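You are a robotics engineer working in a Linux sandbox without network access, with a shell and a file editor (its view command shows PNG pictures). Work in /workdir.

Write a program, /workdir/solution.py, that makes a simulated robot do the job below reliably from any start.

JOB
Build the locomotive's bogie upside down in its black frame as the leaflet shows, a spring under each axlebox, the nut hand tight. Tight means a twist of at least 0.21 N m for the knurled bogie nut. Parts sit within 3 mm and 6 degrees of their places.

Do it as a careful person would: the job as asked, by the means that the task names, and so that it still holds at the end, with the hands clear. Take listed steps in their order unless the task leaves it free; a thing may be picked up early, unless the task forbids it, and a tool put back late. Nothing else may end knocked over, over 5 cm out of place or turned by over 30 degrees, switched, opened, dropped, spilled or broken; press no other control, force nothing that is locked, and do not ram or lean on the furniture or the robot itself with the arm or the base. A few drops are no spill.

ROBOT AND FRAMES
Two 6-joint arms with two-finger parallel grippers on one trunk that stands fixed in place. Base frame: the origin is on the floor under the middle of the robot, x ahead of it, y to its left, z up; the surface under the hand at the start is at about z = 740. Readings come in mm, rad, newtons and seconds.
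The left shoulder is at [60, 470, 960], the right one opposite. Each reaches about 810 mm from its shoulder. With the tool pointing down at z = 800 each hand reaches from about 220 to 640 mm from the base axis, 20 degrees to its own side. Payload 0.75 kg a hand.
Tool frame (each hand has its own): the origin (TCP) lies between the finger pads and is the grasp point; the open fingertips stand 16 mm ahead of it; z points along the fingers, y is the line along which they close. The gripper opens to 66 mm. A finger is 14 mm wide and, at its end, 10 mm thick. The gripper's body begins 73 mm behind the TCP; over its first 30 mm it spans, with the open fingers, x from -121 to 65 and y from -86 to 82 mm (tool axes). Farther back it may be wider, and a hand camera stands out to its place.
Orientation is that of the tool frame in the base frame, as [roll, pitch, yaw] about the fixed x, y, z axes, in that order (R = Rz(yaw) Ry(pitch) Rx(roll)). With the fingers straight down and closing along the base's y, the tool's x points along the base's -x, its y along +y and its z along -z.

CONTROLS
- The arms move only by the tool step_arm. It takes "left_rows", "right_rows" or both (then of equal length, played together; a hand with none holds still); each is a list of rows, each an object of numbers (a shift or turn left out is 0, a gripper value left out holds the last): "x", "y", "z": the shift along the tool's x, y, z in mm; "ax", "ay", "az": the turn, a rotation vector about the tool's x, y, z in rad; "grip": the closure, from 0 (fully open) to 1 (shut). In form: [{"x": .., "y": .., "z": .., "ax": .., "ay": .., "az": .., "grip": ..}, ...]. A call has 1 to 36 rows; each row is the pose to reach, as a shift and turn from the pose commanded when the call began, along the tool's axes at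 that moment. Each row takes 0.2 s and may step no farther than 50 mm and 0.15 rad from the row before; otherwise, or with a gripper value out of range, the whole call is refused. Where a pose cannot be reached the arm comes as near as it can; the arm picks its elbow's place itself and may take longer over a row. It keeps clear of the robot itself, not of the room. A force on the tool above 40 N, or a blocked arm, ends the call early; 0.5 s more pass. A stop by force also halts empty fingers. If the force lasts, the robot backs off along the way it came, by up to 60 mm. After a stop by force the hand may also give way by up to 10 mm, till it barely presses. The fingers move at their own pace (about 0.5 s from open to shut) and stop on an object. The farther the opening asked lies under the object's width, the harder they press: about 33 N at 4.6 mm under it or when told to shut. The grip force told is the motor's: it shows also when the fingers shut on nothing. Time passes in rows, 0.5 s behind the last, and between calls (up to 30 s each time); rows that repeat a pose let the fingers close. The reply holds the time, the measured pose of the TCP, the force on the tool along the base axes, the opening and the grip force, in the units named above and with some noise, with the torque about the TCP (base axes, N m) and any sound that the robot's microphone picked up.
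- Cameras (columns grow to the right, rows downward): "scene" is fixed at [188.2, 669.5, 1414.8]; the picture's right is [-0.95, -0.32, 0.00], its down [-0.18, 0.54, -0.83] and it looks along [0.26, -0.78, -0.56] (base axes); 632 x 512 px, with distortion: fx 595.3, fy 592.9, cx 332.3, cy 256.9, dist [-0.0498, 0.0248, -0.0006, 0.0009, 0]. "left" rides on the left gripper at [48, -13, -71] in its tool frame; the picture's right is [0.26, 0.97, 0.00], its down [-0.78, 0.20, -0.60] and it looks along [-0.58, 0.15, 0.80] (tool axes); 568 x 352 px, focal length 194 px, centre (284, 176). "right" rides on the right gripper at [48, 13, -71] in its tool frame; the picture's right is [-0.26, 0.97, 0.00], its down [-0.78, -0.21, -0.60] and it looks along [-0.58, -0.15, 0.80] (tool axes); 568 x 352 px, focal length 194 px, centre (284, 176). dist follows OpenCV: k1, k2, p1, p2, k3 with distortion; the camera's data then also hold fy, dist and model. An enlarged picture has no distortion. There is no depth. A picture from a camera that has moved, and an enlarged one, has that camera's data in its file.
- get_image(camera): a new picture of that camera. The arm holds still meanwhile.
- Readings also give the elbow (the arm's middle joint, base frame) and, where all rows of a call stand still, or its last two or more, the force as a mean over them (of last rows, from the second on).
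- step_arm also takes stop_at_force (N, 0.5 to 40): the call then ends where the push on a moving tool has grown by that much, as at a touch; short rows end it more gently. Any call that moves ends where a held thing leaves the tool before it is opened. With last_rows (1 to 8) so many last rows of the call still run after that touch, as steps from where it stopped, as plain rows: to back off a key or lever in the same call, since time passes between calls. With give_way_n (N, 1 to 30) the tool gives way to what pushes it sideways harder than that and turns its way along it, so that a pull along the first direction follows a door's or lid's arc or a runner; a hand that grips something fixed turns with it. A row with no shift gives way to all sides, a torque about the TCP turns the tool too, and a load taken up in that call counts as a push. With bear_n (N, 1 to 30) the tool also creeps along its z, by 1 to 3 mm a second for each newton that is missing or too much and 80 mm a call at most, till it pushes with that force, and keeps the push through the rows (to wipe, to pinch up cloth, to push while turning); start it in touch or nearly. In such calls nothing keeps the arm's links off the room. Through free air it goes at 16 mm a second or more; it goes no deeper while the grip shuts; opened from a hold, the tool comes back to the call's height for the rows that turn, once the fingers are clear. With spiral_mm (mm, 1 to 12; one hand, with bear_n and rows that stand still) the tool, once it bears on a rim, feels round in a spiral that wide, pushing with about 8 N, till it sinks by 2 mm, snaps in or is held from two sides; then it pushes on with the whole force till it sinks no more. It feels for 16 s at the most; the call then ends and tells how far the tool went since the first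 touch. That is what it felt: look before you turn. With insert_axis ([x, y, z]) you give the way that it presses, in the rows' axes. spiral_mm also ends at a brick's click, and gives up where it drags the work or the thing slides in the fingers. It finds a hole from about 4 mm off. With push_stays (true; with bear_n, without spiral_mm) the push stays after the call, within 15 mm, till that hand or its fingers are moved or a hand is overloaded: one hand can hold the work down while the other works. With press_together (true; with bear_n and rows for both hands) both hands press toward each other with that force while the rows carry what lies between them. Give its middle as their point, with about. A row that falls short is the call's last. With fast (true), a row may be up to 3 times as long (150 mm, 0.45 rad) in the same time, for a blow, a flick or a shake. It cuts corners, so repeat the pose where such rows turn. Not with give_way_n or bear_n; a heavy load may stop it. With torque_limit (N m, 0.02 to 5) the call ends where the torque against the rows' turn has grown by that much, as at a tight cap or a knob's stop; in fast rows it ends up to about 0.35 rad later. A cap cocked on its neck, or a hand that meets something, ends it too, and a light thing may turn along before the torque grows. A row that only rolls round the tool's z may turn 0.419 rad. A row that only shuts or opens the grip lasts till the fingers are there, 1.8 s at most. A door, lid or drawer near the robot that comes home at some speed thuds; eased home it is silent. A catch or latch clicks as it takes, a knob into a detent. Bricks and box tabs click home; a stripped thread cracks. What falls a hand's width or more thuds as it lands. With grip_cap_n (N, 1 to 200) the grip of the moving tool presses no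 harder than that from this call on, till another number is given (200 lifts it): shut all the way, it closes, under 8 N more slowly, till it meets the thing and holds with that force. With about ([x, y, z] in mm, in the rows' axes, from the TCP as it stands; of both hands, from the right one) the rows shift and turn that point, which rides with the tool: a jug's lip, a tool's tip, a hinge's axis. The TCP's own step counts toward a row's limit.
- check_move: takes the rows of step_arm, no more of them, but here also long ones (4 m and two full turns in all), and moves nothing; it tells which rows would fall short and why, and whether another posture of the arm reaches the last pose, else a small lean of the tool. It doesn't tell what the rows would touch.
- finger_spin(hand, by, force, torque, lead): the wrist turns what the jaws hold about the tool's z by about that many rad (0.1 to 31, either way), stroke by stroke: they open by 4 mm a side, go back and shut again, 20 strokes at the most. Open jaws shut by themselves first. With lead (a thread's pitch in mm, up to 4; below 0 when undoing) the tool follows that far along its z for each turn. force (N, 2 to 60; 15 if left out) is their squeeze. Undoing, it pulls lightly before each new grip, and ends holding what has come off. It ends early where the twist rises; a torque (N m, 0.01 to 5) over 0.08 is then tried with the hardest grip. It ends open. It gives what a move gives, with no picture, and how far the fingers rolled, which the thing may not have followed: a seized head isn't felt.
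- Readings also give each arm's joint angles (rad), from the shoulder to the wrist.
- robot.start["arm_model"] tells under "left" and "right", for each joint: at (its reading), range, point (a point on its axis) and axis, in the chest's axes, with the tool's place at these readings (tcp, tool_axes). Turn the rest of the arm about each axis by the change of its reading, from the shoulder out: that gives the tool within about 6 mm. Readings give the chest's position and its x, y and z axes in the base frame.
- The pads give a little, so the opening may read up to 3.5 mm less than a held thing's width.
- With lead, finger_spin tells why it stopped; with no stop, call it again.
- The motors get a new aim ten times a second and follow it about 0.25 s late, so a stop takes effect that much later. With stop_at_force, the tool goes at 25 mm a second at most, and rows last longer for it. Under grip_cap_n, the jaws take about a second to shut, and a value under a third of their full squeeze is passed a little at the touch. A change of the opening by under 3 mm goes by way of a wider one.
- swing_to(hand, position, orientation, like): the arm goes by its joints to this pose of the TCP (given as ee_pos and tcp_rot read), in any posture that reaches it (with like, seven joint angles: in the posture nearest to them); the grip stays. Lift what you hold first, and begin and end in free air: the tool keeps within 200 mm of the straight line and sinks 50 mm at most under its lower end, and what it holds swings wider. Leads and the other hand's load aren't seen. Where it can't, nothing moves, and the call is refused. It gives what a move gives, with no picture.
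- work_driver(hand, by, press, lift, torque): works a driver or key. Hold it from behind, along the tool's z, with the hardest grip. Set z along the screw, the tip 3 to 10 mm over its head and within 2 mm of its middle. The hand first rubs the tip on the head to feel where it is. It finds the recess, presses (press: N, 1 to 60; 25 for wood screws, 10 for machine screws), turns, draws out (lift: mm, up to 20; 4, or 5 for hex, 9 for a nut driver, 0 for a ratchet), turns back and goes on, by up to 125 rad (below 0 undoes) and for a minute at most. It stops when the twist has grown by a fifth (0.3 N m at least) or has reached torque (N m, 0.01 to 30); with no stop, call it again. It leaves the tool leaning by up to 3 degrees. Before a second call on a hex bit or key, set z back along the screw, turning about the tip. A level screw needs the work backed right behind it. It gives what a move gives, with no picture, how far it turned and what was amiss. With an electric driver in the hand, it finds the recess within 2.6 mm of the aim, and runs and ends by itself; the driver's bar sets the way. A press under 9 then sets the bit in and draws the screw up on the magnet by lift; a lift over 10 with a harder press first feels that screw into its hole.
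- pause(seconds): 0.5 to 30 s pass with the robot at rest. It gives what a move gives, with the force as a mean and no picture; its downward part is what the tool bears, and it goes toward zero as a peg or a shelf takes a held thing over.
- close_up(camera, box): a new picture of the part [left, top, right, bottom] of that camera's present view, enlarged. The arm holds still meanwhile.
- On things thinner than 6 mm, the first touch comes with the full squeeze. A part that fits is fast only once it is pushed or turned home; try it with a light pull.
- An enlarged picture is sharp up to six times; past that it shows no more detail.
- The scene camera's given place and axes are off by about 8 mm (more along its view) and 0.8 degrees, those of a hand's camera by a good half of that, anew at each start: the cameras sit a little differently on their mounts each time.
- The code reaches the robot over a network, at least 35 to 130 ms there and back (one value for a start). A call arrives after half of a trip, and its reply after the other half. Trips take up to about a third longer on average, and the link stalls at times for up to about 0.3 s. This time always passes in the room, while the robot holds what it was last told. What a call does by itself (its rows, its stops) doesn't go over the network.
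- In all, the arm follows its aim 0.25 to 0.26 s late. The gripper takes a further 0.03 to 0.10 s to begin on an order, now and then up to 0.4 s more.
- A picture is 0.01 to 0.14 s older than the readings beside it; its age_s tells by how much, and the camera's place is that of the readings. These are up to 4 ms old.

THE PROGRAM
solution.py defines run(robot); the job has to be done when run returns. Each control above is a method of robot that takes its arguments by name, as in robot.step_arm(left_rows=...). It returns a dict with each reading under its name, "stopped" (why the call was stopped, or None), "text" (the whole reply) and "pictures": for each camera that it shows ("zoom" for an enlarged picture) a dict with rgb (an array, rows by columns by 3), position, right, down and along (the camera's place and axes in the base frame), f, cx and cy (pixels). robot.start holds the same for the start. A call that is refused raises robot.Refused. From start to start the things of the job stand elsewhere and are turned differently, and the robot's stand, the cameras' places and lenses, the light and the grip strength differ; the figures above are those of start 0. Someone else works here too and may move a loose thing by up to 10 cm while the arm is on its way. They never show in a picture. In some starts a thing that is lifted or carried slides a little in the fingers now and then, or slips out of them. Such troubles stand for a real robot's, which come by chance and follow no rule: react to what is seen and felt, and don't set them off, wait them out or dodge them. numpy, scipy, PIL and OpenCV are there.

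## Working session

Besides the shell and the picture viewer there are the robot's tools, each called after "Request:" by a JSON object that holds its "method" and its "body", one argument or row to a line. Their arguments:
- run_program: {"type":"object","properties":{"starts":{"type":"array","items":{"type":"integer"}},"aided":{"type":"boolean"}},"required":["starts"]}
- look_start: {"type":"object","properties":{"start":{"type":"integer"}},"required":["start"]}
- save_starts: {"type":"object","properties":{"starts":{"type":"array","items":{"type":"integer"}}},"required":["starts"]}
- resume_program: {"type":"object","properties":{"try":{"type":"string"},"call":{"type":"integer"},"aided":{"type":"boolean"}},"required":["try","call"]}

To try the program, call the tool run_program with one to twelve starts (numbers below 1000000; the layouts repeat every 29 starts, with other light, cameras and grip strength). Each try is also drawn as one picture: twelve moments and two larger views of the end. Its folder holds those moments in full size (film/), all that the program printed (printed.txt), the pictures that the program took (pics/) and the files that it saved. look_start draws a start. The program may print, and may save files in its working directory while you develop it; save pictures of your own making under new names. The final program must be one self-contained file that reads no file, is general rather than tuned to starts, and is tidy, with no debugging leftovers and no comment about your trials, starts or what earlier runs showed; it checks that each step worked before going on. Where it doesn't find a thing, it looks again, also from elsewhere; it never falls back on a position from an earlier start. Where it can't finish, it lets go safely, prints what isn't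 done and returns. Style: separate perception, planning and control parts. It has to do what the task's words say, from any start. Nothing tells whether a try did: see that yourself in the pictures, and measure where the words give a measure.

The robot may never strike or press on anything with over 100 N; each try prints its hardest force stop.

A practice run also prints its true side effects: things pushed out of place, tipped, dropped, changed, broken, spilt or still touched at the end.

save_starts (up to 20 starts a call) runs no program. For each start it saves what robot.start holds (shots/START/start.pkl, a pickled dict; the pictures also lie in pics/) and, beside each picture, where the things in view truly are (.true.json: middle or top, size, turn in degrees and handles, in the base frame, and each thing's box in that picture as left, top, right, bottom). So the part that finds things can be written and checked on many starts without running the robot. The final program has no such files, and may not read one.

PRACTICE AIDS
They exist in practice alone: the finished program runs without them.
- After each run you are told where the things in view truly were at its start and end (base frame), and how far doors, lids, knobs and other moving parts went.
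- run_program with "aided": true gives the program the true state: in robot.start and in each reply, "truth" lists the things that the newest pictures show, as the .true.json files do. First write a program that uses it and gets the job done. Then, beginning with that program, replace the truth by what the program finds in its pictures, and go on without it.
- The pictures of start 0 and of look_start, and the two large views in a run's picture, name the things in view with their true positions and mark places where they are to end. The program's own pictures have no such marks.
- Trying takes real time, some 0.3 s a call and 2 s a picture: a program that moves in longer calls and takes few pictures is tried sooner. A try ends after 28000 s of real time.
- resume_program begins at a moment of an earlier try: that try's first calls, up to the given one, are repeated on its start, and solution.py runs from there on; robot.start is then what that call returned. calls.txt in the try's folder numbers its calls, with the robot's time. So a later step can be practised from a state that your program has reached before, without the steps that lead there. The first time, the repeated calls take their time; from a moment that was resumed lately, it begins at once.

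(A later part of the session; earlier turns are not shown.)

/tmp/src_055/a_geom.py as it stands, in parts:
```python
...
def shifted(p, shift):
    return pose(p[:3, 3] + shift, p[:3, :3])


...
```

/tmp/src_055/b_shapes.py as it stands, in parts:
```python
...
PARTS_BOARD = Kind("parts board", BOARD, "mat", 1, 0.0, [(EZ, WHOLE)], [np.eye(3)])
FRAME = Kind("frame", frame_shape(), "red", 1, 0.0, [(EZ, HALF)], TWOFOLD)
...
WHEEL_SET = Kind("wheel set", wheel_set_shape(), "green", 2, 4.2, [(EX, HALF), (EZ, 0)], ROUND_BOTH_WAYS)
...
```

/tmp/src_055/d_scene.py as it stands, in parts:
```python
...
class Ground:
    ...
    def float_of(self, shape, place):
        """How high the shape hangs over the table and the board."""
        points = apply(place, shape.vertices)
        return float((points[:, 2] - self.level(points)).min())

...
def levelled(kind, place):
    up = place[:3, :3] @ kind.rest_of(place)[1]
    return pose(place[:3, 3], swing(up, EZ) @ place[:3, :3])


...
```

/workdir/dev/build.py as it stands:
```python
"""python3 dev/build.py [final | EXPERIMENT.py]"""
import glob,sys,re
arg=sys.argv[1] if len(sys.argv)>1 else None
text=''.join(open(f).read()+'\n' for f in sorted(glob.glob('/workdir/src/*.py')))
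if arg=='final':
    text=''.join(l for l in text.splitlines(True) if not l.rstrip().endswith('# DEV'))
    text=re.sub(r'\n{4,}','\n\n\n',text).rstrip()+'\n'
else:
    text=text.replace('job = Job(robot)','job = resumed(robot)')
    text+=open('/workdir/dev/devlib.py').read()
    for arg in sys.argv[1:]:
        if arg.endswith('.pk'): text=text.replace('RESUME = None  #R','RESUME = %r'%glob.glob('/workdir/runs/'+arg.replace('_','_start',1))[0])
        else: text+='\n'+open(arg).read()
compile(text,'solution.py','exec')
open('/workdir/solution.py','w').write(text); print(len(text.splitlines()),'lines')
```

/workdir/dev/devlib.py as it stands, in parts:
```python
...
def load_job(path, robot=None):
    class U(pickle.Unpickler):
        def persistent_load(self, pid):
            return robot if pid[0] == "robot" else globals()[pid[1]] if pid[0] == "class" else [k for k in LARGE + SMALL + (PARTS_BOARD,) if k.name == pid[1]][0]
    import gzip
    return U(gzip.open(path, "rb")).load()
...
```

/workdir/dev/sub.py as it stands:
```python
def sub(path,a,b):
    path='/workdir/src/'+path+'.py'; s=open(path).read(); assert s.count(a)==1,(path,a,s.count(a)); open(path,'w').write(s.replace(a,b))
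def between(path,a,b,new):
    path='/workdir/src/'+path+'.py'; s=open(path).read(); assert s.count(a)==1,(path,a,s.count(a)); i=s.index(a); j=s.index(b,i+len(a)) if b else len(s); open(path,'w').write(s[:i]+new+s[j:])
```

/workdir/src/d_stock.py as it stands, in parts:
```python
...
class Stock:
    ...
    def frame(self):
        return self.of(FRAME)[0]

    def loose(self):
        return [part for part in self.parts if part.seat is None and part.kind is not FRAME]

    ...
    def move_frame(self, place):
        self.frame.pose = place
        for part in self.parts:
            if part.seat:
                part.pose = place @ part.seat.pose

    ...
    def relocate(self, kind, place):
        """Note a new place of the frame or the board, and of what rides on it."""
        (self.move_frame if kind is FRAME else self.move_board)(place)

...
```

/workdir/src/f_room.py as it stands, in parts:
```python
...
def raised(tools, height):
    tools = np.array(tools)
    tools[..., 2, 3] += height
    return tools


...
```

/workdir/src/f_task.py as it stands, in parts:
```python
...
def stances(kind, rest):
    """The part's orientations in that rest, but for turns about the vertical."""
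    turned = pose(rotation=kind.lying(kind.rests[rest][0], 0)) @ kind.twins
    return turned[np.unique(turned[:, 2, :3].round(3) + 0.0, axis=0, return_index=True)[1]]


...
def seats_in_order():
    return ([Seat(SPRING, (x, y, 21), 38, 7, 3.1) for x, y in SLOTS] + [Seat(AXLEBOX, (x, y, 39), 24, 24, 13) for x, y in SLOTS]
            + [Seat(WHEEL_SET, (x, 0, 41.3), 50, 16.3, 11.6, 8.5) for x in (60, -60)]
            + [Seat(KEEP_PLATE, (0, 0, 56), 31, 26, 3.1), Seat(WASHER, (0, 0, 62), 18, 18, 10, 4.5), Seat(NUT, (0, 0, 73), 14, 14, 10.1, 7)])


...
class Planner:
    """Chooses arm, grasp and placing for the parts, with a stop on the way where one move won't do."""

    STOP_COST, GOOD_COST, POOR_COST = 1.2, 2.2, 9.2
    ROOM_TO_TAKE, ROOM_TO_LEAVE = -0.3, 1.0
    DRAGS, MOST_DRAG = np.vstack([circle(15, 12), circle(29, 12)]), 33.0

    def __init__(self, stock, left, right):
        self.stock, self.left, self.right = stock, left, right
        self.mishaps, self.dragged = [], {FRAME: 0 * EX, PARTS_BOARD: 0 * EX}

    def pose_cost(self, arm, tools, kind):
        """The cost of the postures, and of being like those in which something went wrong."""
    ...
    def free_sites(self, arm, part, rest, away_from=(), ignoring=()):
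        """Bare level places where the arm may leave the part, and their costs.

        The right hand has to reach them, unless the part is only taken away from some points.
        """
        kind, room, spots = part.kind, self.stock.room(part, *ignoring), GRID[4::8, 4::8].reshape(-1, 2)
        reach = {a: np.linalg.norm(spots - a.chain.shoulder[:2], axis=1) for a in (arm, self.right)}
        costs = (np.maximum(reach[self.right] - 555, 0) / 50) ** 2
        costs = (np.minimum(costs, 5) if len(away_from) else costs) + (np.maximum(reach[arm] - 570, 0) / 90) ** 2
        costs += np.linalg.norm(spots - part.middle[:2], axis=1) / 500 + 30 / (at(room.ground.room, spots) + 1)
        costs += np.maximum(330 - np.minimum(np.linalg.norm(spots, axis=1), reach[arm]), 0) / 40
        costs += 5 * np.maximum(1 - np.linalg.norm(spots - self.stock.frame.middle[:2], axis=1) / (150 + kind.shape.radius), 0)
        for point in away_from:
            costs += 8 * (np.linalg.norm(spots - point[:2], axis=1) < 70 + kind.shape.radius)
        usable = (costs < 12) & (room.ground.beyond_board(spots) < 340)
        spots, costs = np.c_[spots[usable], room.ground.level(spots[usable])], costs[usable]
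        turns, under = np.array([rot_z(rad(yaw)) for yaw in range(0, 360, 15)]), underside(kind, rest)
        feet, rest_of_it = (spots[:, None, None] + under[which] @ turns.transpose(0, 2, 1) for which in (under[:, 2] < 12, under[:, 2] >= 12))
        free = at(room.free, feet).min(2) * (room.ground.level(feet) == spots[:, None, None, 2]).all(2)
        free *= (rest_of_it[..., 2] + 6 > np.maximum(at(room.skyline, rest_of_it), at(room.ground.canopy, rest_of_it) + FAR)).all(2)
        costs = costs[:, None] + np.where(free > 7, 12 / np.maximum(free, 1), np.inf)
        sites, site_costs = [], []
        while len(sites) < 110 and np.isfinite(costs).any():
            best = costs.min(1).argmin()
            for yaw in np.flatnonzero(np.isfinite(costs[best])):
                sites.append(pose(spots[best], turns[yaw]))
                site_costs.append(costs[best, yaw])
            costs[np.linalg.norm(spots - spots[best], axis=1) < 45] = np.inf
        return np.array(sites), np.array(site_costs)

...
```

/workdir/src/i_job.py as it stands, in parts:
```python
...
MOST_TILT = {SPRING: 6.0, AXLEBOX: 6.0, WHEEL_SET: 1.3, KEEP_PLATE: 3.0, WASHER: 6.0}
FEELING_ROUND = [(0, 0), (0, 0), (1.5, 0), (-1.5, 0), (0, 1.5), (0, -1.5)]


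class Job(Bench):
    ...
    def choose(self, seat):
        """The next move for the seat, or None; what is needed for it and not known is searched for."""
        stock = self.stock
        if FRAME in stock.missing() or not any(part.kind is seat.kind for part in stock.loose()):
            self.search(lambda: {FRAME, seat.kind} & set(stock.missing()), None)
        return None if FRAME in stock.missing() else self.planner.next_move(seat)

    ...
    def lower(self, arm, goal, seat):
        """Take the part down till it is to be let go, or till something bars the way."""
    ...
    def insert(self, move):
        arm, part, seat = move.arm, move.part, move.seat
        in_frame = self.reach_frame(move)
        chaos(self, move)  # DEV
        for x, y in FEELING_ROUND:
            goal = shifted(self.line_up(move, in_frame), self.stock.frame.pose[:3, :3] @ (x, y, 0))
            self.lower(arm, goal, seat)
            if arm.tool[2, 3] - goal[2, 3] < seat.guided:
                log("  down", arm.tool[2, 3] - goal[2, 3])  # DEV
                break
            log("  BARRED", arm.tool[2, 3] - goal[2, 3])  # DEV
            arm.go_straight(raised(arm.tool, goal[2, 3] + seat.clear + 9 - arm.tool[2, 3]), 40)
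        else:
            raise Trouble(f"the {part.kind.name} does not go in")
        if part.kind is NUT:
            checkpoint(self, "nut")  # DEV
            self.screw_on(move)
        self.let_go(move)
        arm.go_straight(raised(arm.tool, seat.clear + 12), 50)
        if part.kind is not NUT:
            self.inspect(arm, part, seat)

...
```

```bash
cd /workdir && cp -r src /tmp/src_062 && python3 - <<'E'
exec(open('dev/sub.py').read())
sub('i_job','''FEELING_ROUND = [(0, 0), (0, 0), (1.5, 0), (-1.5, 0), (0, 1.5), (0, -1.5)]
''','''FEELING_ROUND = [(0, 0), (0, 0), (1.5, 0), (-1.5, 0), (0, 1.5), (0, -1.5)]
WHEEL_DRIFT = 0.55  # how far the loaded hand gives way along its x while a wheel set goes in
''')
sub('i_job','''            self.lower(arm, goal, seat)
''','''            goal = shifted(goal, -WHEEL_DRIFT * (part.kind is WHEEL_SET) * goal[:3, 0])
            self.lower(arm, goal, seat)
''')
sub('f_task','''        The right hand has to reach them, unless the part is only taken away from some points.
''','''        The right hand has to reach them, unless the part is only taken away from some points.
        A wheel set is best left so that it would roll along the table and not toward its edge.
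''')
sub('f_task','''        costs = costs[:, None] + np.where(free > 7, 12 / np.maximum(free, 1), np.inf)
''','''        costs = costs[:, None] + np.where(free > 7, 12 / np.maximum(free, 1), np.inf)
        costs += self.ROLLING_COST * (kind is WHEEL_SET) * (turns @ stances(kind, rest)[0][:3, 2])[:, 1] ** 2
''')
sub('f_task','''    STOP_COST, GOOD_COST, POOR_COST = 1.2, 2.2, 9.2
''','''    STOP_COST, ROLLING_COST, GOOD_COST, POOR_COST = 1.2, 1.2, 2.2, 9.2
''')
E
cat > dev/t_wheel.py <<'E'
exec(open('/workdir/dev/env.py').read())
import time,sys
for n in map(int,sys.argv[1:]):
  for rc in (0,1.2):
    Planner.ROLLING_COST=rc
    j=load_job('/workdir/dev/stock%d.pk'%n); S=j.stock; j.planner=Planner(S,j.left,j.right); j.search=lambda *a:None
    for p in S.parts: p.misses=0
    out=[]; log=lambda *a:None
    for si,seat in enumerate(seats_in_order()[:10]):
        if not any(p.kind is seat.kind for p in S.loose()): continue
        if seat.kind is not WHEEL_SET:
            [p for p in S.loose() if p.kind is seat.kind][0].seat=seat; S.move_frame(S.frame.pose); continue
        for k in range(8):
            m=j.choose(seat)
            if not m: out.append('[DEAD]'); break
            if m.part.kind is WHEEL_SET: out.append('%s(%d,%d)%s c%.1f w%d;'%(m.arm.side[0].upper(),*m.start[:2,3],'' if m.seat else '>(%d,%d,roll%.1f)'%(*m.goal[:2,3],abs(m.goal[1,2])),m.cost,m.width))
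            if m.part.kind in (FRAME,PARTS_BOARD): j.planner.dragged[m.part.kind]=j.planner.dragged[m.part.kind]+(m.goal-m.start)[:3,3]; S.relocate(m.part.kind,m.goal); continue
            if m.seat: m.part.seat=seat; S.move_frame(S.frame.pose); break
            m.part.pose=levelled(m.part.kind,m.goal); m.part.pose=raised(m.part.pose,-S.ground.float_of(*m.part.body))
    print(n,rc,' '.join(out),flush=True)
    if '>' not in ' '.join(out): break
E
export OMP_NUM_THREADS=1; (python3 dev/t_wheel.py $(seq 0 14) > /tmp/w1.txt 2>&1 &  python3 dev/t_wheel.py $(seq 15 28) > /tmp/w2.txt 2>&1; wait); cat /tmp/w1.txt /tmp/w2.txt
```

```text
0 0 R(494,66) c3.4 w13; L(515,224)>(384,0,roll1.0) c1.2 w13; R(384,0) c0.8 w13;
0 1.2 R(494,66) c3.4 w13; L(515,224)>(368,48,roll0.0) c0.8 w13; R(368,48) c1.6 w13;
1 0 L(545,74)>(400,-16,roll1.0) c3.4 w13; R(400,-16) c1.3 w13; L(543,179)>(416,32,roll0.9) c1.3 w13; R(416,32) c2.1 w13;
1 1.2 L(545,74)>(416,48,roll0.0) c2.9 w13; R(416,48) c2.2 w13; L(543,179)>(416,48,roll0.0) c1.4 w13; R(416,48) c2.0 w13;
2 0 R(549,66) c7.6 w11; L(548,171)>(432,0,roll1.0) c2.3 w13; R(432,0) c1.6 w13;
2 1.2 R(549,66) c7.6 w11; L(548,171)>(432,0,roll1.0) c2.6 w13; R(432,0) c1.6 w13;
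3 0 R(501,12) c2.4 w13; L(501,117)>(368,0,roll1.0) c0.9 w13; R(368,0) c0.7 w13;
3 1.2 R(501,12) c2.4 w13; L(501,117)>(368,0,roll0.0) c1.1 w13; R(368,0) c0.7 w13;
4 0 L(432,117)>(384,0,roll1.0) c1.1 w13; R(384,0) c0.7 w13; L(471,271)>(384,0,roll1.0) c1.2 w13; R(384,0) c0.7 w13;
4 1.2 L(432,117)>(368,48,roll0.0) c0.7 w13; R(368,48) c1.6 w13; L(471,271)>(368,48,roll0.0) c0.9 w13; R(368,48) c1.6 w13;
5 0 R(495,-41) c1.7 w13; L(548,134)>(368,16,roll0.9) c1.9 w13; R(368,16) c0.7 w13;
5 1.2 R(495,-41) c1.7 w13; L(548,134)>(368,0,roll0.0) c2.1 w13; R(368,0) c0.7 w13;
6 0 R(498,61) c3.4 w13; L(540,192)>(352,32,roll1.0) c1.2 w13; R(352,32) c1.5 w13;
6 1.2 R(498,61) c3.4 w13; L(540,192)>(368,32,roll0.0) c1.3 w13; R(368,32) c1.3 w13;
7 0 R(472,-219) c0.2 w13; L(504,146)>(416,32,roll0.9) c1.5 w13; R(416,32) c2.1 w13;
7 1.2 R(472,-219) c0.2 w13; L(504,146)>(416,32,roll0.0) c1.6 w13; R(416,32) c1.8 w13;
8 0 R(548,62) c6.1 w13; L(549,167)>(400,32,roll1.0) c1.6 w13; R(400,32) c1.9 w13;
8 1.2 R(548,62) c6.1 w13; L(549,167)>(416,32,roll0.0) c1.6 w13; R(416,32) c1.8 w13;
9 0 R(596,19) c8.5 w11; L(630,211)>(464,-16,roll0.0) c4.7 w13; R(464,-16) c1.7 w13;
9 1.2 R(596,19) c8.5 w11; L(630,211)>(464,-16,roll0.0) c4.7 w13; R(464,-16) c1.7 w13;
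10 0 L(552,66)>(400,32,roll1.0) c2.9 w13; R(400,32) c1.9 w13; L(612,221)>(400,32,roll1.0) c2.6 w13; R(400,32) c1.9 w13;
10 1.2 L(552,66)>(416,32,roll0.0) c3.0 w13; R(416,32) c1.8 w13; L(612,221)>(416,32,roll0.0) c2.6 w13; R(416,32) c2.0 w13;
11 0 R(549,63) c6.1 w13; L(548,168)>(416,32,roll0.9) c1.6 w13; R(416,32) c2.1 w13;
11 1.2 R(549,63) c6.1 w13; L(548,168)>(416,32,roll0.0) c1.6 w13; R(416,32) c1.8 w13;
12 0 R(502,63) c3.4 w13; L(647,317)>(400,0,roll1.0) c2.9 w13; R(400,0) c1.1 w13;
12 1.2 R(502,63) c3.4 w13; L(647,317)>(368,32,roll0.9) c2.8 w13; R(368,32) c1.6 w13;
13 0 L(661,240)>(496,-16,roll1.0) c5.3 w13; R(496,-16) c2.3 w13; L(644,68)>(496,-16,roll1.0) c8.3 w13; R(496,-16) c2.0 w13;
13 1.2 L(661,240)>(496,-16,roll1.0) c5.5 w13; R(496,-16) c2.3 w13; L(644,68)>(496,-16,roll1.0) c8.5 w13; R(496,-16) c2.0 w13;
14 0 L(551,64)>(416,32,roll0.9) c3.3 w13; R(416,32) c2.1 w13; L(551,168)>(416,32,roll0.9) c1.6 w13; R(416,32) c2.1 w13;
14 1.2 R(551,64) c6.6 w13; L(551,168)>(416,32,roll0.9) c1.8 w13; R(416,32) c2.1 w13;
15 0 L(600,62)>(464,-16,roll0.9) c5.1 w13; R(464,-16) c3.6 w11; L(640,192)>(464,-16,roll0.9) c5.2 w13; R(464,-16) c1.7 w13;
15 1.2 L(600,62)>(464,-16,roll0.9) c5.3 w13; R(464,-16) c3.6 w11; L(640,192)>(464,-16,roll0.9) c5.4 w13; R(464,-16) c1.7 w13;
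16 0 L(586,77)>(384,-16,roll1.0) c5.1 w11; R(384,-16) c0.7 w13; L(619,252)>(384,-16,roll1.0) c3.0 w13; R(384,-16) c0.7 w13;
16 1.2 L(586,77)>(384,-16,roll1.0) c5.3 w11; R(384,-16) c0.7 w13; L(619,252)>(384,-16,roll1.0) c3.3 w13; R(384,-16) c0.7 w13;
17 0 R(497,15) c2.5 w13; L(496,120)>(384,16,roll0.9) c0.9 w13; R(384,16) c0.8 w13;
17 1.2 R(497,15) c2.5 w13; L(496,120)>(368,-16,roll0.0) c1.2 w13; R(368,-16) c0.3 w13;
18 0 L(497,81)>(400,-16,roll1.0) c3.8 w11; R(400,-16) c1.0 w13; L(642,194)>(400,-16,roll1.0) c3.8 w13; R(400,-16) c0.7 w13;
18 1.2 L(497,81)>(400,-16,roll1.0) c4.1 w11; R(400,-16) c1.0 w13; L(642,194)>(416,48,roll0.0) c3.1 w13; R(416,48) c2.0 w13;
19 0 R(497,58) c3.3 w13; L(525,255)>(352,32,roll1.0) c0.8 w13; R(352,32) c1.5 w13;
19 1.2 R(497,58) c3.3 w13; L(525,255)>(400,0,roll0.7) c1.3 w13; R(400,0) c1.5 w13;
20 0 R(543,59) c5.0 w13; L(537,246)>(400,32,roll1.0) c1.0 w13; R(400,32) c1.9 w13;
20 1.2 R(543,59) c5.0 w13; L(537,246)>(416,32,roll0.0) c1.3 w13; R(416,32) c1.8 w13;
21 0 R(498,64) c3.4 w13; L(554,202)>(400,0,roll1.0) c1.2 w13; R(400,0) c1.1 w13;
21 1.2 R(498,64) c3.4 w13; L(554,202)>(368,32,roll0.0) c1.0 w13; R(368,32) c1.3 w13;
22 0 L(615,155)>(448,0,roll1.0) c4.2 w13; R(448,0) c3.5 w13; R(618,-18) c7.2 w11;
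22 1.2 L(615,155)>(448,0,roll1.0) c4.4 w13; R(448,0) c3.5 w13; R(618,-18) c7.2 w11;
23 0 L(547,69)>(432,0,roll1.0) c3.6 w13; R(432,0) c1.6 w13; L(585,213)>(432,0,roll1.0) c2.6 w13; R(432,0) c1.8 w13;
23 1.2 L(547,69)>(416,48,roll0.0) c3.0 w13; R(416,48) c2.0 w13; L(585,213)>(416,48,roll0.0) c1.8 w13; R(416,48) c2.2 w13;
24 0 R(547,20) c3.7 w13; L(589,171)>(416,-16,roll0.9) c3.5 w13; R(416,-16) c1.4 w13;
24 1.2 R(547,20) c3.7 w13; L(589,171)>(416,32,roll0.0) c2.6 w13; R(416,32) c1.8 w13;
25 0 R(495,12) c2.4 w13; L(472,200)>(400,16,roll0.9) c1.1 w13; R(400,16) c1.7 w13;
25 1.2 R(495,12) c2.4 w13; L(472,200)>(368,0,roll0.0) c1.0 w13; R(368,0) c0.7 w13;
26 0 R(506,64) c3.6 w13; L(532,284)>(368,32,roll1.0) c0.9 w13; R(368,32) c1.6 w13;
26 1.2 R(506,64) c3.6 w13; L(532,284)>(384,32,roll0.0) c1.1 w13; R(384,32) c1.6 w13;
27 0 R(595,-35) c3.9 w13; L(593,69)>(448,0,roll1.0) c4.5 w13; R(448,0) c1.7 w13;
27 1.2 R(595,-35) c3.9 w13; L(593,69)>(464,-48,roll0.0) c5.1 w13; R(464,-48) c1.1 w13;
28 0 R(547,57) c5.1 w13; L(578,271)>(400,32,roll1.0) c2.1 w13; R(400,32) c1.9 w13;
28 1.2 R(547,57) c5.1 w13; L(578,271)>(416,32,roll0.0) c2.6 w13; R(416,32) c1.8 w13;
```

```bash
cd /workdir && python3 dev/build.py
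```

```text
3485 lines
```

Request:
{"method": "run_program", "body": {
  "starts": [68,69,70,71,72,73,74,75,76,77]
}}

```text
start 68: the program ran to its end; ended at 1302 s after 835 calls; force stops 0; side effects: none; picture: runs/063_start68/film.png
truly, at the start (base frame, mm): bogie frame middle [523.0, -347.0, 779.0], turned -12.0 degrees; bogie spring middle [514.0, 219.0, 757.0], turned 65.0 degrees; bronze axlebox middle [467.0, -126.0, 761.0], turned -25.0 degrees; bogie spring middle [379.0, 62.0, 757.0], turned -115.0 degrees; bronze axlebox middle [447.0, 199.0, 761.0], turned 52.0 degrees; bogie spring middle [326.0, 95.0, 747.0], turned 71.0 degrees; bronze axlebox middle [477.0, -175.0, 751.0], turned 144.0 degrees; bogie spring middle [413.0, -165.0, 747.0], turned -15.0 degrees; bronze axlebox middle [349.0, -168.0, 751.0], turned 1.0 degrees; wheel set middle [598.0, 220.0, 783.0], turned 90.0 degrees; wheel set middle [545.0, 64.0, 791.0], turned -90.0 degrees; keep plate middle [525.0, -50.0, 764.0], turned 0.0 degrees; thick washer middle [387.0, -45.0, 760.0], turned -90.0 degrees; knurled bogie nut middle [342.0, -104.0, 752.0], turned 3.0 degrees; bogie parts board middle [487.0, 45.0, 766.0], turned -90.0 degrees; whistle disc middle [509.0, 343.0, 758.0], turned -90.0 degrees
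truly, at the end (base frame, mm): bogie frame middle [523.0, -347.0, 779.0], turned -12.0 degrees; bogie spring middle [471.0, -305.0, 761.0], turned 178.0 degrees; bronze axlebox middle [589.0, -329.0, 779.0], turned -12.0 degrees; bogie spring middle [575.0, -388.0, 761.0], turned -2.0 degrees; bronze axlebox middle [471.0, -305.0, 779.0], turned 168.0 degrees; wheel set middle [583.0, -358.0, 784.0], turned 168.0 degrees; wheel set middle [465.0, -333.0, 784.0], turned 169.0 degrees; keep plate middle [524.0, -347.0, 796.0], turned 168.0 degrees; thick washer middle [524.0, -347.0, 802.0], turned -102.0 degrees; knurled bogie nut middle [523.0, -347.0, 813.0], turned 29.0 degrees; valve bonnet middle [513.0, 465.0, 768.0], turned -90.0 degrees; pivot pin middle [510.0, 530.0, 761.0], turned -90.0 degrees; copper washer middle [513.0, 400.0, 759.0], turned -90.0 degrees; green t-shirt middle [507.0, -609.0, 773.0]; whistle disc middle [509.0, 343.0, 758.0], turned -90.0 degrees; whistle parts board middle [549.0, 515.0, 753.0], turned -90.0 degrees
The bogie is built and its nut is tight.

start 69: the program ran to its end; ended at 1209 s after 749 calls; force stops 0; side effects: none; picture: runs/063_start69/film.png
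truly, at the start (base frame, mm): bogie frame middle [499.0, -284.0, 779.0], turned -64.0 degrees; bogie spring middle [451.0, 18.0, 757.0], turned -113.0 degrees; bronze axlebox middle [429.0, 121.0, 761.0], turned -167.0 degrees; bogie spring middle [334.0, 264.0, 747.0], turned 124.0 degrees; bronze axlebox middle [320.0, -148.0, 751.0], turned 134.0 degrees; bogie spring middle [344.0, -110.0, 746.0], turned -90.0 degrees; bronze axlebox middle [331.0, 11.0, 751.0], turned 116.0 degrees; bogie spring middle [374.0, 40.0, 757.0], turned -100.0 degrees; bronze axlebox middle [494.0, 240.0, 756.0], turned 108.0 degrees; wheel set middle [545.0, 169.0, 791.0], turned -90.0 degrees; wheel set middle [545.0, 64.0, 791.0], turned -90.0 degrees; keep plate middle [525.0, -50.0, 764.0], turned 0.0 degrees; thick washer middle [387.0, -45.0, 760.0], turned -90.0 degrees; knurled bogie nut middle [356.0, -233.0, 749.0], turned -120.0 degrees; bogie parts board middle [487.0, 45.0, 766.0], turned -90.0 degrees
truly, at the end (base frame, mm): bogie frame middle [499.0, -284.0, 779.0], turned -64.0 degrees; bogie spring middle [497.0, -351.0, 761.0], turned 137.0 degrees; bronze axlebox middle [498.0, -351.0, 779.0], turned 116.0 degrees; bogie spring middle [552.0, -325.0, 761.0], turned -120.0 degrees; bronze axlebox middle [446.0, -243.0, 779.0], turned 115.0 degrees; bogie spring middle [446.0, -243.0, 761.0], turned -68.0 degrees; bronze axlebox middle [500.0, -217.0, 779.0], turned 115.0 degrees; bronze axlebox middle [552.0, -325.0, 779.0], turned -64.0 degrees; wheel set middle [524.0, -338.0, 784.0], turned -64.0 degrees; wheel set middle [472.0, -230.0, 784.0], turned -65.0 degrees; keep plate middle [499.0, -284.0, 796.0], turned -64.0 degrees; thick washer middle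 [499.0, -283.0, 802.0], turned -110.0 degrees; knurled bogie nut middle [499.0, -284.0, 813.0], turned -159.0 degrees; valve bonnet middle [513.0, 465.0, 768.0], turned -90.0 degrees; pivot pin middle [510.0, 530.0, 761.0], turned -90.0 degrees; copper washer middle [513.0, 400.0, 759.0], turned -90.0 degrees
The bogie is built and its nut is tight.

start 70: the program ran to its end; ended at 1351 s after 838 calls; force stops 1, the hardest at 40 N; side effects: none; picture: runs/063_start70/film.png
truly, at the start (base frame, mm): bogie frame middle [425.0, -239.0, 779.0], turned 25.0 degrees; bogie spring middle [268.0, 105.0, 747.0], turned -71.0 degrees; bronze axlebox middle [451.0, 201.0, 761.0], turned -10.0 degrees; bogie spring middle [380.0, 71.0, 757.0], turned 169.0 degrees; bronze axlebox middle [588.0, 16.0, 751.0], turned -98.0 degrees; bogie spring middle [362.0, -126.0, 757.0], turned -61.0 degrees; bronze axlebox middle [405.0, -128.0, 761.0], turned -17.0 degrees; bogie spring middle [579.0, -110.0, 746.0], turned 90.0 degrees; bronze axlebox middle [318.0, 138.0, 761.0], turned 171.0 degrees; wheel set middle [641.0, 319.0, 779.0], turned -118.0 degrees; wheel set middle [495.0, 64.0, 791.0], turned -90.0 degrees; keep plate middle [475.0, -50.0, 764.0], turned 0.0 degrees; thick washer middle [337.0, -45.0, 760.0], turned -90.0 degrees; knurled bogie nut middle [491.0, -152.0, 754.0], turned -180.0 degrees; bogie parts board middle [437.0, 45.0, 766.0], turned -90.0 degrees; whistle disc middle [459.0, 343.0, 758.0], turned -90.0 degrees
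truly, at the end (base frame, mm): bogie frame middle [425.0, -240.0, 779.0], turned 25.0 degrees; bronze axlebox middle [358.0, -238.0, 779.0], turned 25.0 degrees; bogie spring middle [358.0, -238.0, 761.0], turned -167.0 degrees; bronze axlebox middle [466.0, -187.0, 779.0], turned 25.0 degrees; bronze axlebox middle [492.0, -241.0, 779.0], turned -155.0 degrees; wheel set middle [371.0, -265.0, 784.0], turned -155.0 degrees; wheel set middle [479.0, -214.0, 784.0], turned 25.0 degrees; keep plate middle [425.0, -240.0, 796.0], turned -155.0 degrees; thick washer middle [425.0, -240.0, 802.0], turned -126.0 degrees; knurled bogie nut middle [425.0, -240.0, 813.0], turned 61.0 degrees; valve bonnet middle [463.0, 465.0, 768.0], turned -90.0 degrees; pivot pin middle [460.0, 530.0, 761.0], turned -90.0 degrees; copper washer middle [463.0, 400.0, 759.0], turned -90.0 degrees; green t-shirt middle [457.0, -609.0, 773.0]; whistle disc middle [459.0, 343.0, 758.0], turned -90.0 degrees; whistle bell middle [533.0, 415.0, 773.0], turned -90.0 degrees
The bogie is built and its nut is tight.

start 71: the program ran to its end; ended at 1481 s after 910 calls; force stops 0; side effects: none; picture: runs/063_start71/film.png
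truly, at the start (base frame, mm): bogie frame middle [560.0, -377.0, 779.0], turned 38.0 degrees; bogie spring middle [439.0, 254.0, 747.0], turned 140.0 degrees; bronze axlebox middle [546.0, 127.0, 761.0], turned 119.0 degrees; bogie spring middle [529.0, -117.0, 757.0], turned 96.0 degrees; bronze axlebox middle [473.0, 47.0, 761.0], turned 63.0 degrees; bogie spring middle [518.0, 90.0, 757.0], turned -5.0 degrees; bronze axlebox middle [443.0, 133.0, 757.0], turned -15.0 degrees; bogie spring middle [684.0, -247.0, 747.0], turned -29.0 degrees; bronze axlebox middle [486.0, -162.0, 751.0], turned -140.0 degrees; wheel set middle [661.0, 237.0, 783.0], turned 67.0 degrees; wheel set middle [645.0, 65.0, 791.0], turned -90.0 degrees; keep plate middle [625.0, -50.0, 764.0], turned 0.0 degrees; thick washer middle [487.0, -45.0, 760.0], turned -90.0 degrees; knurled bogie nut middle [441.0, -115.0, 750.0], turned 166.0 degrees; bogie parts board middle [587.0, 45.0, 766.0], turned -90.0 degrees; whistle disc middle [609.0, 343.0, 758.0], turned -90.0 degrees
truly, at the end (base frame, mm): bogie frame middle [559.0, -378.0, 779.0], turned 38.0 degrees; bronze axlebox middle [530.0, -438.0, 779.0], turned 38.0 degrees; bogie spring middle [588.0, -317.0, 761.0], turned 104.0 degrees; bronze axlebox middle [625.0, -365.0, 779.0], turned 38.0 degrees; bronze axlebox middle [493.0, -391.0, 779.0], turned -142.0 degrees; bronze axlebox middle [588.0, -317.0, 779.0], turned -142.0 degrees; wheel set middle [606.0, -340.0, 784.0], turned -142.0 degrees; wheel set middle [512.0, -414.0, 784.0], turned 39.0 degrees; keep plate middle [559.0, -377.0, 796.0], turned -142.0 degrees; thick washer middle [559.0, -377.0, 802.0], turned -98.0 degrees; knurled bogie nut middle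 [559.0, -378.0, 813.0], turned 134.0 degrees; valve bonnet middle [613.0, 465.0, 768.0], turned -90.0 degrees; pivot pin middle [610.0, 530.0, 761.0], turned -90.0 degrees; copper washer middle [613.0, 400.0, 759.0], turned -90.0 degrees; green t-shirt middle [607.0, -609.0, 773.0]; whistle disc middle [609.0, 343.0, 758.0], turned -90.0 degrees
The bogie is built and its nut is tight.

start 72: the program ran to its end; ended at 1151 s after 530 calls; force stops 2, the hardest at 40 N; side effects: none; picture: runs/063_start72/film.png
truly, at the start (base frame, mm): bogie frame middle [417.0, -207.0, 779.0], turned 8.0 degrees; bogie spring middle [631.0, 85.0, 746.0], turned 87.0 degrees; bronze axlebox middle [389.0, 210.0, 761.0], turned 83.0 degrees; bogie spring middle [344.0, 137.0, 746.0], turned -90.0 degrees; bronze axlebox middle [569.0, -189.0, 751.0], turned 171.0 degrees; bogie spring middle [389.0, 112.0, 757.0], turned -86.0 degrees; bronze axlebox middle [334.0, -25.0, 751.0], turned -15.0 degrees; bogie spring middle [562.0, 232.0, 747.0], turned 103.0 degrees; bronze axlebox middle [336.0, 236.0, 751.0], turned -81.0 degrees; wheel set middle [545.0, 169.0, 791.0], turned -90.0 degrees; wheel set middle [545.0, 64.0, 791.0], turned -90.0 degrees; keep plate middle [525.0, -50.0, 764.0], turned 0.0 degrees; thick washer middle [387.0, -45.0, 760.0], turned -90.0 degrees; knurled bogie nut middle [327.0, 66.0, 749.0], turned -65.0 degrees; pivot pin middle [510.0, 530.0, 761.0], turned -90.0 degrees; bogie parts board middle [487.0, 45.0, 766.0], turned -90.0 degrees
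truly, at the end (base frame, mm): bogie frame middle [417.0, -207.0, 779.0], turned 8.0 degrees; bogie spring middle [638.0, 85.0, 746.0], turned 92.0 degrees; bronze axlebox middle [392.0, 203.0, 761.0], turned 85.0 degrees; bogie spring middle [481.0, -228.0, 761.0], turned -69.0 degrees; bronze axlebox middle [569.0, -189.0, 751.0], turned 171.0 degrees; bogie spring middle [472.0, -168.0, 761.0], turned -94.0 degrees; bronze axlebox middle [414.0, -383.0, 751.0], turned 15.0 degrees; bogie spring middle [354.0, -185.0, 761.0], turned 111.0 degrees; bronze axlebox middle [415.0, -3.0, 761.0], turned 166.0 degrees; wheel set middle [426.0, 142.0, 789.0], turned -30.0 degrees; wheel set middle [557.0, -382.0, 779.0], turned -90.0 degrees; keep plate middle [535.0, -54.0, 764.0], turned 1.0 degrees; thick washer middle [401.0, -55.0, 760.0], turned -87.0 degrees; knurled bogie nut middle [573.0, -273.0, 749.0], turned -65.0 degrees; valve bonnet middle [513.0, 465.0, 768.0], turned -90.0 degrees; pivot pin middle [510.0, 530.0, 761.0], turned -90.0 degrees
Not done: the spring could not be fitted. Still to be fitted: spring, axlebox, axlebox, axlebox, axlebox, wheel set, wheel set, keep plate, washer, nut

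start 73: the program ran to its end; ended at 1424 s after 869 calls; force stops 0; side effects: none; picture: runs/063_start73/film.png
truly, at the start (base frame, mm): bogie frame middle [520.0, -229.0, 779.0], turned 179.0 degrees; bogie spring middle [539.0, 207.0, 757.0], turned 3.0 degrees; bronze axlebox middle [477.0, -118.0, 761.0], turned -88.0 degrees; bogie spring middle [476.0, 121.0, 757.0], turned 37.0 degrees; bronze axlebox middle [366.0, 1.0, 751.0], turned -94.0 degrees; bogie spring middle [460.0, 246.0, 747.0], turned -31.0 degrees; bronze axlebox middle [564.0, -143.0, 758.0], turned -109.0 degrees; bogie spring middle [651.0, -181.0, 747.0], turned -38.0 degrees; bronze axlebox middle [379.0, 82.0, 749.0], turned 68.0 degrees; wheel set middle [636.0, 195.0, 783.0], turned -178.0 degrees; wheel set middle [595.0, 64.0, 791.0], turned -90.0 degrees; keep plate middle [575.0, -50.0, 764.0], turned 0.0 degrees; thick washer middle [437.0, -45.0, 760.0], turned -90.0 degrees; knurled bogie nut middle [379.0, -89.0, 754.0], turned 83.0 degrees; bogie parts board middle [537.0, 45.0, 766.0], turned -90.0 degrees
truly, at the end (base frame, mm): bogie frame middle [519.0, -230.0, 779.0], turned 178.0 degrees; bogie spring middle [458.0, -258.0, 761.0], turned -135.0 degrees; bogie spring middle [460.0, -198.0, 761.0], turned -97.0 degrees; bronze axlebox middle [578.0, -262.0, 779.0], turned 178.0 degrees; bronze axlebox middle [460.0, -198.0, 779.0], turned -2.0 degrees; bronze axlebox middle [459.0, -258.0, 779.0], turned 178.0 degrees; wheel set middle [460.0, -227.0, 784.0], turned 178.0 degrees; wheel set middle [580.0, -232.0, 784.0], turned 178.0 degrees; keep plate middle [520.0, -230.0, 796.0], turned -2.0 degrees; thick washer middle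 [520.0, -230.0, 802.0], turned -92.0 degrees; knurled bogie nut middle [519.0, -230.0, 813.0], turned 24.0 degrees; valve bonnet middle [563.0, 465.0, 768.0], turned -90.0 degrees; pivot pin middle [560.0, 530.0, 761.0], turned -90.0 degrees; copper washer middle [563.0, 400.0, 759.0], turned -90.0 degrees; green t-shirt middle [557.0, -609.0, 773.0]; whistle disc middle [559.0, 343.0, 758.0], turned -90.0 degrees
The bogie is built and its nut is tight.

start 74: the program ran to its end; ended at 689 s after 358 calls; force stops 0; side effects: none; picture: runs/063_start74/film.png
truly, at the start (base frame, mm): bogie frame middle [493.0, -302.0, 779.0], turned 41.0 degrees; bogie spring middle [453.0, 184.0, 757.0], turned 117.0 degrees; bronze axlebox middle [406.0, 234.0, 757.0], turned 89.0 degrees; bogie spring middle [448.0, 74.0, 757.0], turned -10.0 degrees; bronze axlebox middle [493.0, 91.0, 761.0], turned -58.0 degrees; bogie spring middle [542.0, -143.0, 746.0], turned -1.0 degrees; bronze axlebox middle [319.0, 200.0, 751.0], turned 2.0 degrees; bogie spring middle [354.0, -168.0, 747.0], turned 174.0 degrees; bronze axlebox middle [330.0, -97.0, 751.0], turned -180.0 degrees; wheel set middle [626.0, 248.0, 779.0], turned -125.0 degrees; wheel set middle [591.0, 73.0, 789.0], turned -17.0 degrees; keep plate middle [525.0, -50.0, 764.0], turned 0.0 degrees; thick washer middle [387.0, -45.0, 760.0], turned -90.0 degrees; knurled bogie nut middle [323.0, 127.0, 749.0], turned -164.0 degrees; bogie parts board middle [487.0, 45.0, 766.0], turned -90.0 degrees
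truly, at the end (base frame, mm): bogie frame middle [493.0, -302.0, 779.0], turned 41.0 degrees; bogie spring middle [428.0, -319.0, 761.0], turned 7.0 degrees; bronze axlebox middle [406.0, 234.0, 757.0], turned 89.0 degrees; bogie spring middle [558.0, -285.0, 761.0], turned -151.0 degrees; bronze axlebox middle [493.0, 91.0, 761.0], turned -58.0 degrees; bogie spring middle [583.0, -438.0, 746.0], turned -90.0 degrees; bronze axlebox middle [319.0, 200.0, 751.0], turned 2.0 degrees; bronze axlebox middle [330.0, -97.0, 751.0], turned -180.0 degrees; wheel set middle [626.0, 248.0, 779.0], turned -125.0 degrees; wheel set middle [591.0, 74.0, 789.0], turned -17.0 degrees; keep plate middle [525.0, -50.0, 764.0], turned 0.0 degrees; knurled bogie nut middle [323.0, 127.0, 749.0], turned -164.0 degrees; valve bonnet middle [513.0, 465.0, 768.0], turned -90.0 degrees; pivot pin middle [510.0, 530.0, 761.0], turned -90.0 degrees; copper washer middle [513.0, 400.0, 759.0], turned -90.0 degrees; green t-shirt middle [507.0, -609.0, 773.0]
Not done: the spring could not be fitted. Still to be fitted: spring, axlebox, axlebox, axlebox, axlebox, wheel set, wheel set, keep plate, washer, nut

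start 75: the program ran to its end; ended at 1705 s after 1078 calls; force stops 1, the hardest at 40 N; side effects: none; picture: runs/063_start75/film.png
truly, at the start (base frame, mm): bogie frame middle [357.0, -394.0, 779.0], turned 66.0 degrees; bogie spring middle [589.0, 142.0, 747.0], turned -140.0 degrees; bronze axlebox middle [431.0, 207.0, 751.0], turned 95.0 degrees; bogie spring middle [350.0, -226.0, 747.0], turned -7.0 degrees; bronze axlebox middle [275.0, -26.0, 749.0], turned 70.0 degrees; bogie spring middle [322.0, 194.0, 746.0], turned 0.0 degrees; bronze axlebox middle [387.0, 103.0, 761.0], turned -2.0 degrees; bogie spring middle [537.0, -243.0, 747.0], turned 13.0 degrees; bronze axlebox middle [482.0, -208.0, 749.0], turned -32.0 degrees; wheel set middle [495.0, 119.0, 791.0], turned -90.0 degrees; wheel set middle [495.0, 14.0, 791.0], turned -90.0 degrees; keep plate middle [475.0, -100.0, 764.0], turned 0.0 degrees; thick washer middle [337.0, -95.0, 760.0], turned -90.0 degrees; knurled bogie nut middle [404.0, 42.0, 759.0], turned -126.0 degrees; bogie parts board middle [437.0, -5.0, 766.0], turned -90.0 degrees; whistle disc middle [459.0, 293.0, 758.0], turned -90.0 degrees
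truly, at the end (base frame, mm): bogie frame middle [355.0, -395.0, 779.0], turned 66.0 degrees; bronze axlebox middle [304.0, -438.0, 779.0], turned 67.0 degrees; bogie spring middle [352.0, -328.0, 761.0], turned 18.0 degrees; bronze axlebox middle [359.0, -462.0, 779.0], turned 67.0 degrees; bogie spring middle [303.0, -438.0, 761.0], turned 157.0 degrees; bronze axlebox middle [407.0, -352.0, 779.0], turned -114.0 degrees; bronze axlebox middle [352.0, -328.0, 779.0], turned 66.0 degrees; wheel set middle [379.0, -340.0, 784.0], turned -114.0 degrees; wheel set middle [332.0, -450.0, 784.0], turned 66.0 degrees; keep plate middle [355.0, -395.0, 796.0], turned -114.0 degrees; thick washer middle [356.0, -395.0, 802.0], turned -129.0 degrees; knurled bogie nut middle [355.0, -395.0, 813.0], turned 165.0 degrees; pivot pin middle [460.0, 480.0, 761.0], turned -90.0 degrees; valve bonnet middle [463.0, 415.0, 768.0], turned -90.0 degrees; whistle parts board middle [499.0, 465.0, 753.0], turned -90.0 degrees; spacer sleeve middle [533.0, 430.0, 771.0], turned -90.0 degrees
The bogie is built and its nut is tight.

start 76: the program ran to its end; ended at 1284 s after 802 calls; force stops 0; side effects: none; picture: runs/063_start76/film.png
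truly, at the start (base frame, mm): bogie frame middle [534.0, -332.0, 779.0], turned 93.0 degrees; bogie spring middle [332.0, -103.0, 747.0], turned 12.0 degrees; bronze axlebox middle [513.0, 251.0, 751.0], turned -150.0 degrees; bogie spring middle [344.0, 80.0, 747.0], turned 140.0 degrees; bronze axlebox middle [325.0, 159.0, 751.0], turned 144.0 degrees; bogie spring middle [387.0, 205.0, 757.0], turned -11.0 degrees; bronze axlebox middle [468.0, -148.0, 756.0], turned 106.0 degrees; bogie spring middle [315.0, -3.0, 747.0], turned 33.0 degrees; bronze axlebox middle [375.0, -125.0, 761.0], turned -19.0 degrees; wheel set middle [642.0, 186.0, 784.0], turned -63.0 degrees; wheel set middle [497.0, 76.0, 789.0], turned 157.0 degrees; keep plate middle [525.0, -50.0, 764.0], turned 0.0 degrees; thick washer middle [387.0, -45.0, 760.0], turned -90.0 degrees; knurled bogie nut middle [587.0, -129.0, 759.0], turned -66.0 degrees; bogie parts board middle [487.0, 45.0, 766.0], turned -90.0 degrees; whistle disc middle [509.0, 343.0, 758.0], turned -90.0 degrees
truly, at the end (base frame, mm): bogie frame middle [533.0, -332.0, 779.0], turned 93.0 degrees; bronze axlebox middle [566.0, -391.0, 779.0], turned -87.0 degrees; bogie spring middle [507.0, -394.0, 761.0], turned 22.0 degrees; bronze axlebox middle [506.0, -393.0, 779.0], turned -87.0 degrees; bogie spring middle [566.0, -391.0, 761.0], turned 82.0 degrees; bronze axlebox middle [560.0, -271.0, 779.0], turned 93.0 degrees; bronze axlebox middle [500.0, -274.0, 779.0], turned 93.0 degrees; wheel set middle [536.0, -392.0, 784.0], turned -87.0 degrees; wheel set middle [529.0, -273.0, 784.0], turned 93.0 degrees; keep plate middle [533.0, -332.0, 796.0], turned -86.0 degrees; thick washer middle [533.0, -332.0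, 802.0], turned -132.0 degrees; knurled bogie nut middle [533.0, -332.0, 813.0], turned -113.0 degrees; valve bonnet middle [513.0, 465.0, 768.0], turned -90.0 degrees; pivot pin middle [510.0, 530.0, 761.0], turned -90.0 degrees; copper washer middle [513.0, 400.0, 759.0], turned -90.0 degrees; green t-shirt middle [507.0, -609.0, 773.0]
The bogie is built and its nut is tight.

start 77: the program ran to its end; ended at 1387 s after 875 calls; force stops 0; side effects: none; picture: runs/063_start77/film.png
truly, at the start (base frame, mm): bogie frame middle [395.0, -199.0, 779.0], turned -179.0 degrees; bogie spring middle [330.0, 240.0, 747.0], turned 25.0 degrees; bronze axlebox middle [282.0, -83.0, 749.0], turned -158.0 degrees; bogie spring middle [581.0, 111.0, 747.0], turned -119.0 degrees; bronze axlebox middle [271.0, 121.0, 751.0], turned 159.0 degrees; bogie spring middle [530.0, -190.0, 747.0], turned 85.0 degrees; bronze axlebox middle [518.0, -245.0, 751.0], turned -65.0 degrees; bogie spring middle [363.0, -142.0, 747.0], turned -179.0 degrees; bronze axlebox middle [284.0, -50.0, 751.0], turned -17.0 degrees; wheel set middle [520.0, 262.0, 779.0], turned 79.0 degrees; wheel set middle [495.0, 65.0, 791.0], turned -90.0 degrees; keep plate middle [475.0, -50.0, 764.0], turned 0.0 degrees; thick washer middle [337.0, -45.0, 760.0], turned -90.0 degrees; knurled bogie nut middle [323.0, 42.0, 759.0], turned 48.0 degrees; bogie parts board middle [437.0, 45.0, 766.0], turned -90.0 degrees; whistle disc middle [459.0, 343.0, 758.0], turned -90.0 degrees
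truly, at the end (base frame, mm): bogie frame middle [395.0, -201.0, 779.0], turned -180.0 degrees; bogie spring middle [334.0, -171.0, 761.0], turned 25.0 degrees; bronze axlebox middle [335.0, -171.0, 779.0], turned 0.0 degrees; bronze axlebox middle [335.0, -231.0, 779.0], turned 180.0 degrees; bronze axlebox middle [455.0, -231.0, 779.0], turned 0.0 degrees; bogie spring middle [454.0, -170.0, 761.0], turned 90.0 degrees; bronze axlebox middle [454.0, -171.0, 779.0], turned 0.0 degrees; wheel set middle [335.0, -201.0, 784.0], turned 0.0 degrees; wheel set middle [454.0, -201.0, 784.0], turned 180.0 degrees; keep plate middle [395.0, -201.0, 796.0], turned 0.0 degrees; thick washer middle [395.0, -201.0, 802.0], turned -106.0 degrees; knurled bogie nut middle [395.0, -201.0, 813.0], turned 5.0 degrees; valve bonnet middle [463.0, 465.0, 768.0], turned -90.0 degrees; pivot pin middle [460.0, 530.0, 761.0], turned -90.0 degrees; copper washer middle [463.0, 400.0, 759.0], turned -90.0 degrees; green t-shirt middle [457.0, -609.0, 773.0]
The bogie is built and its nut is tight.
```

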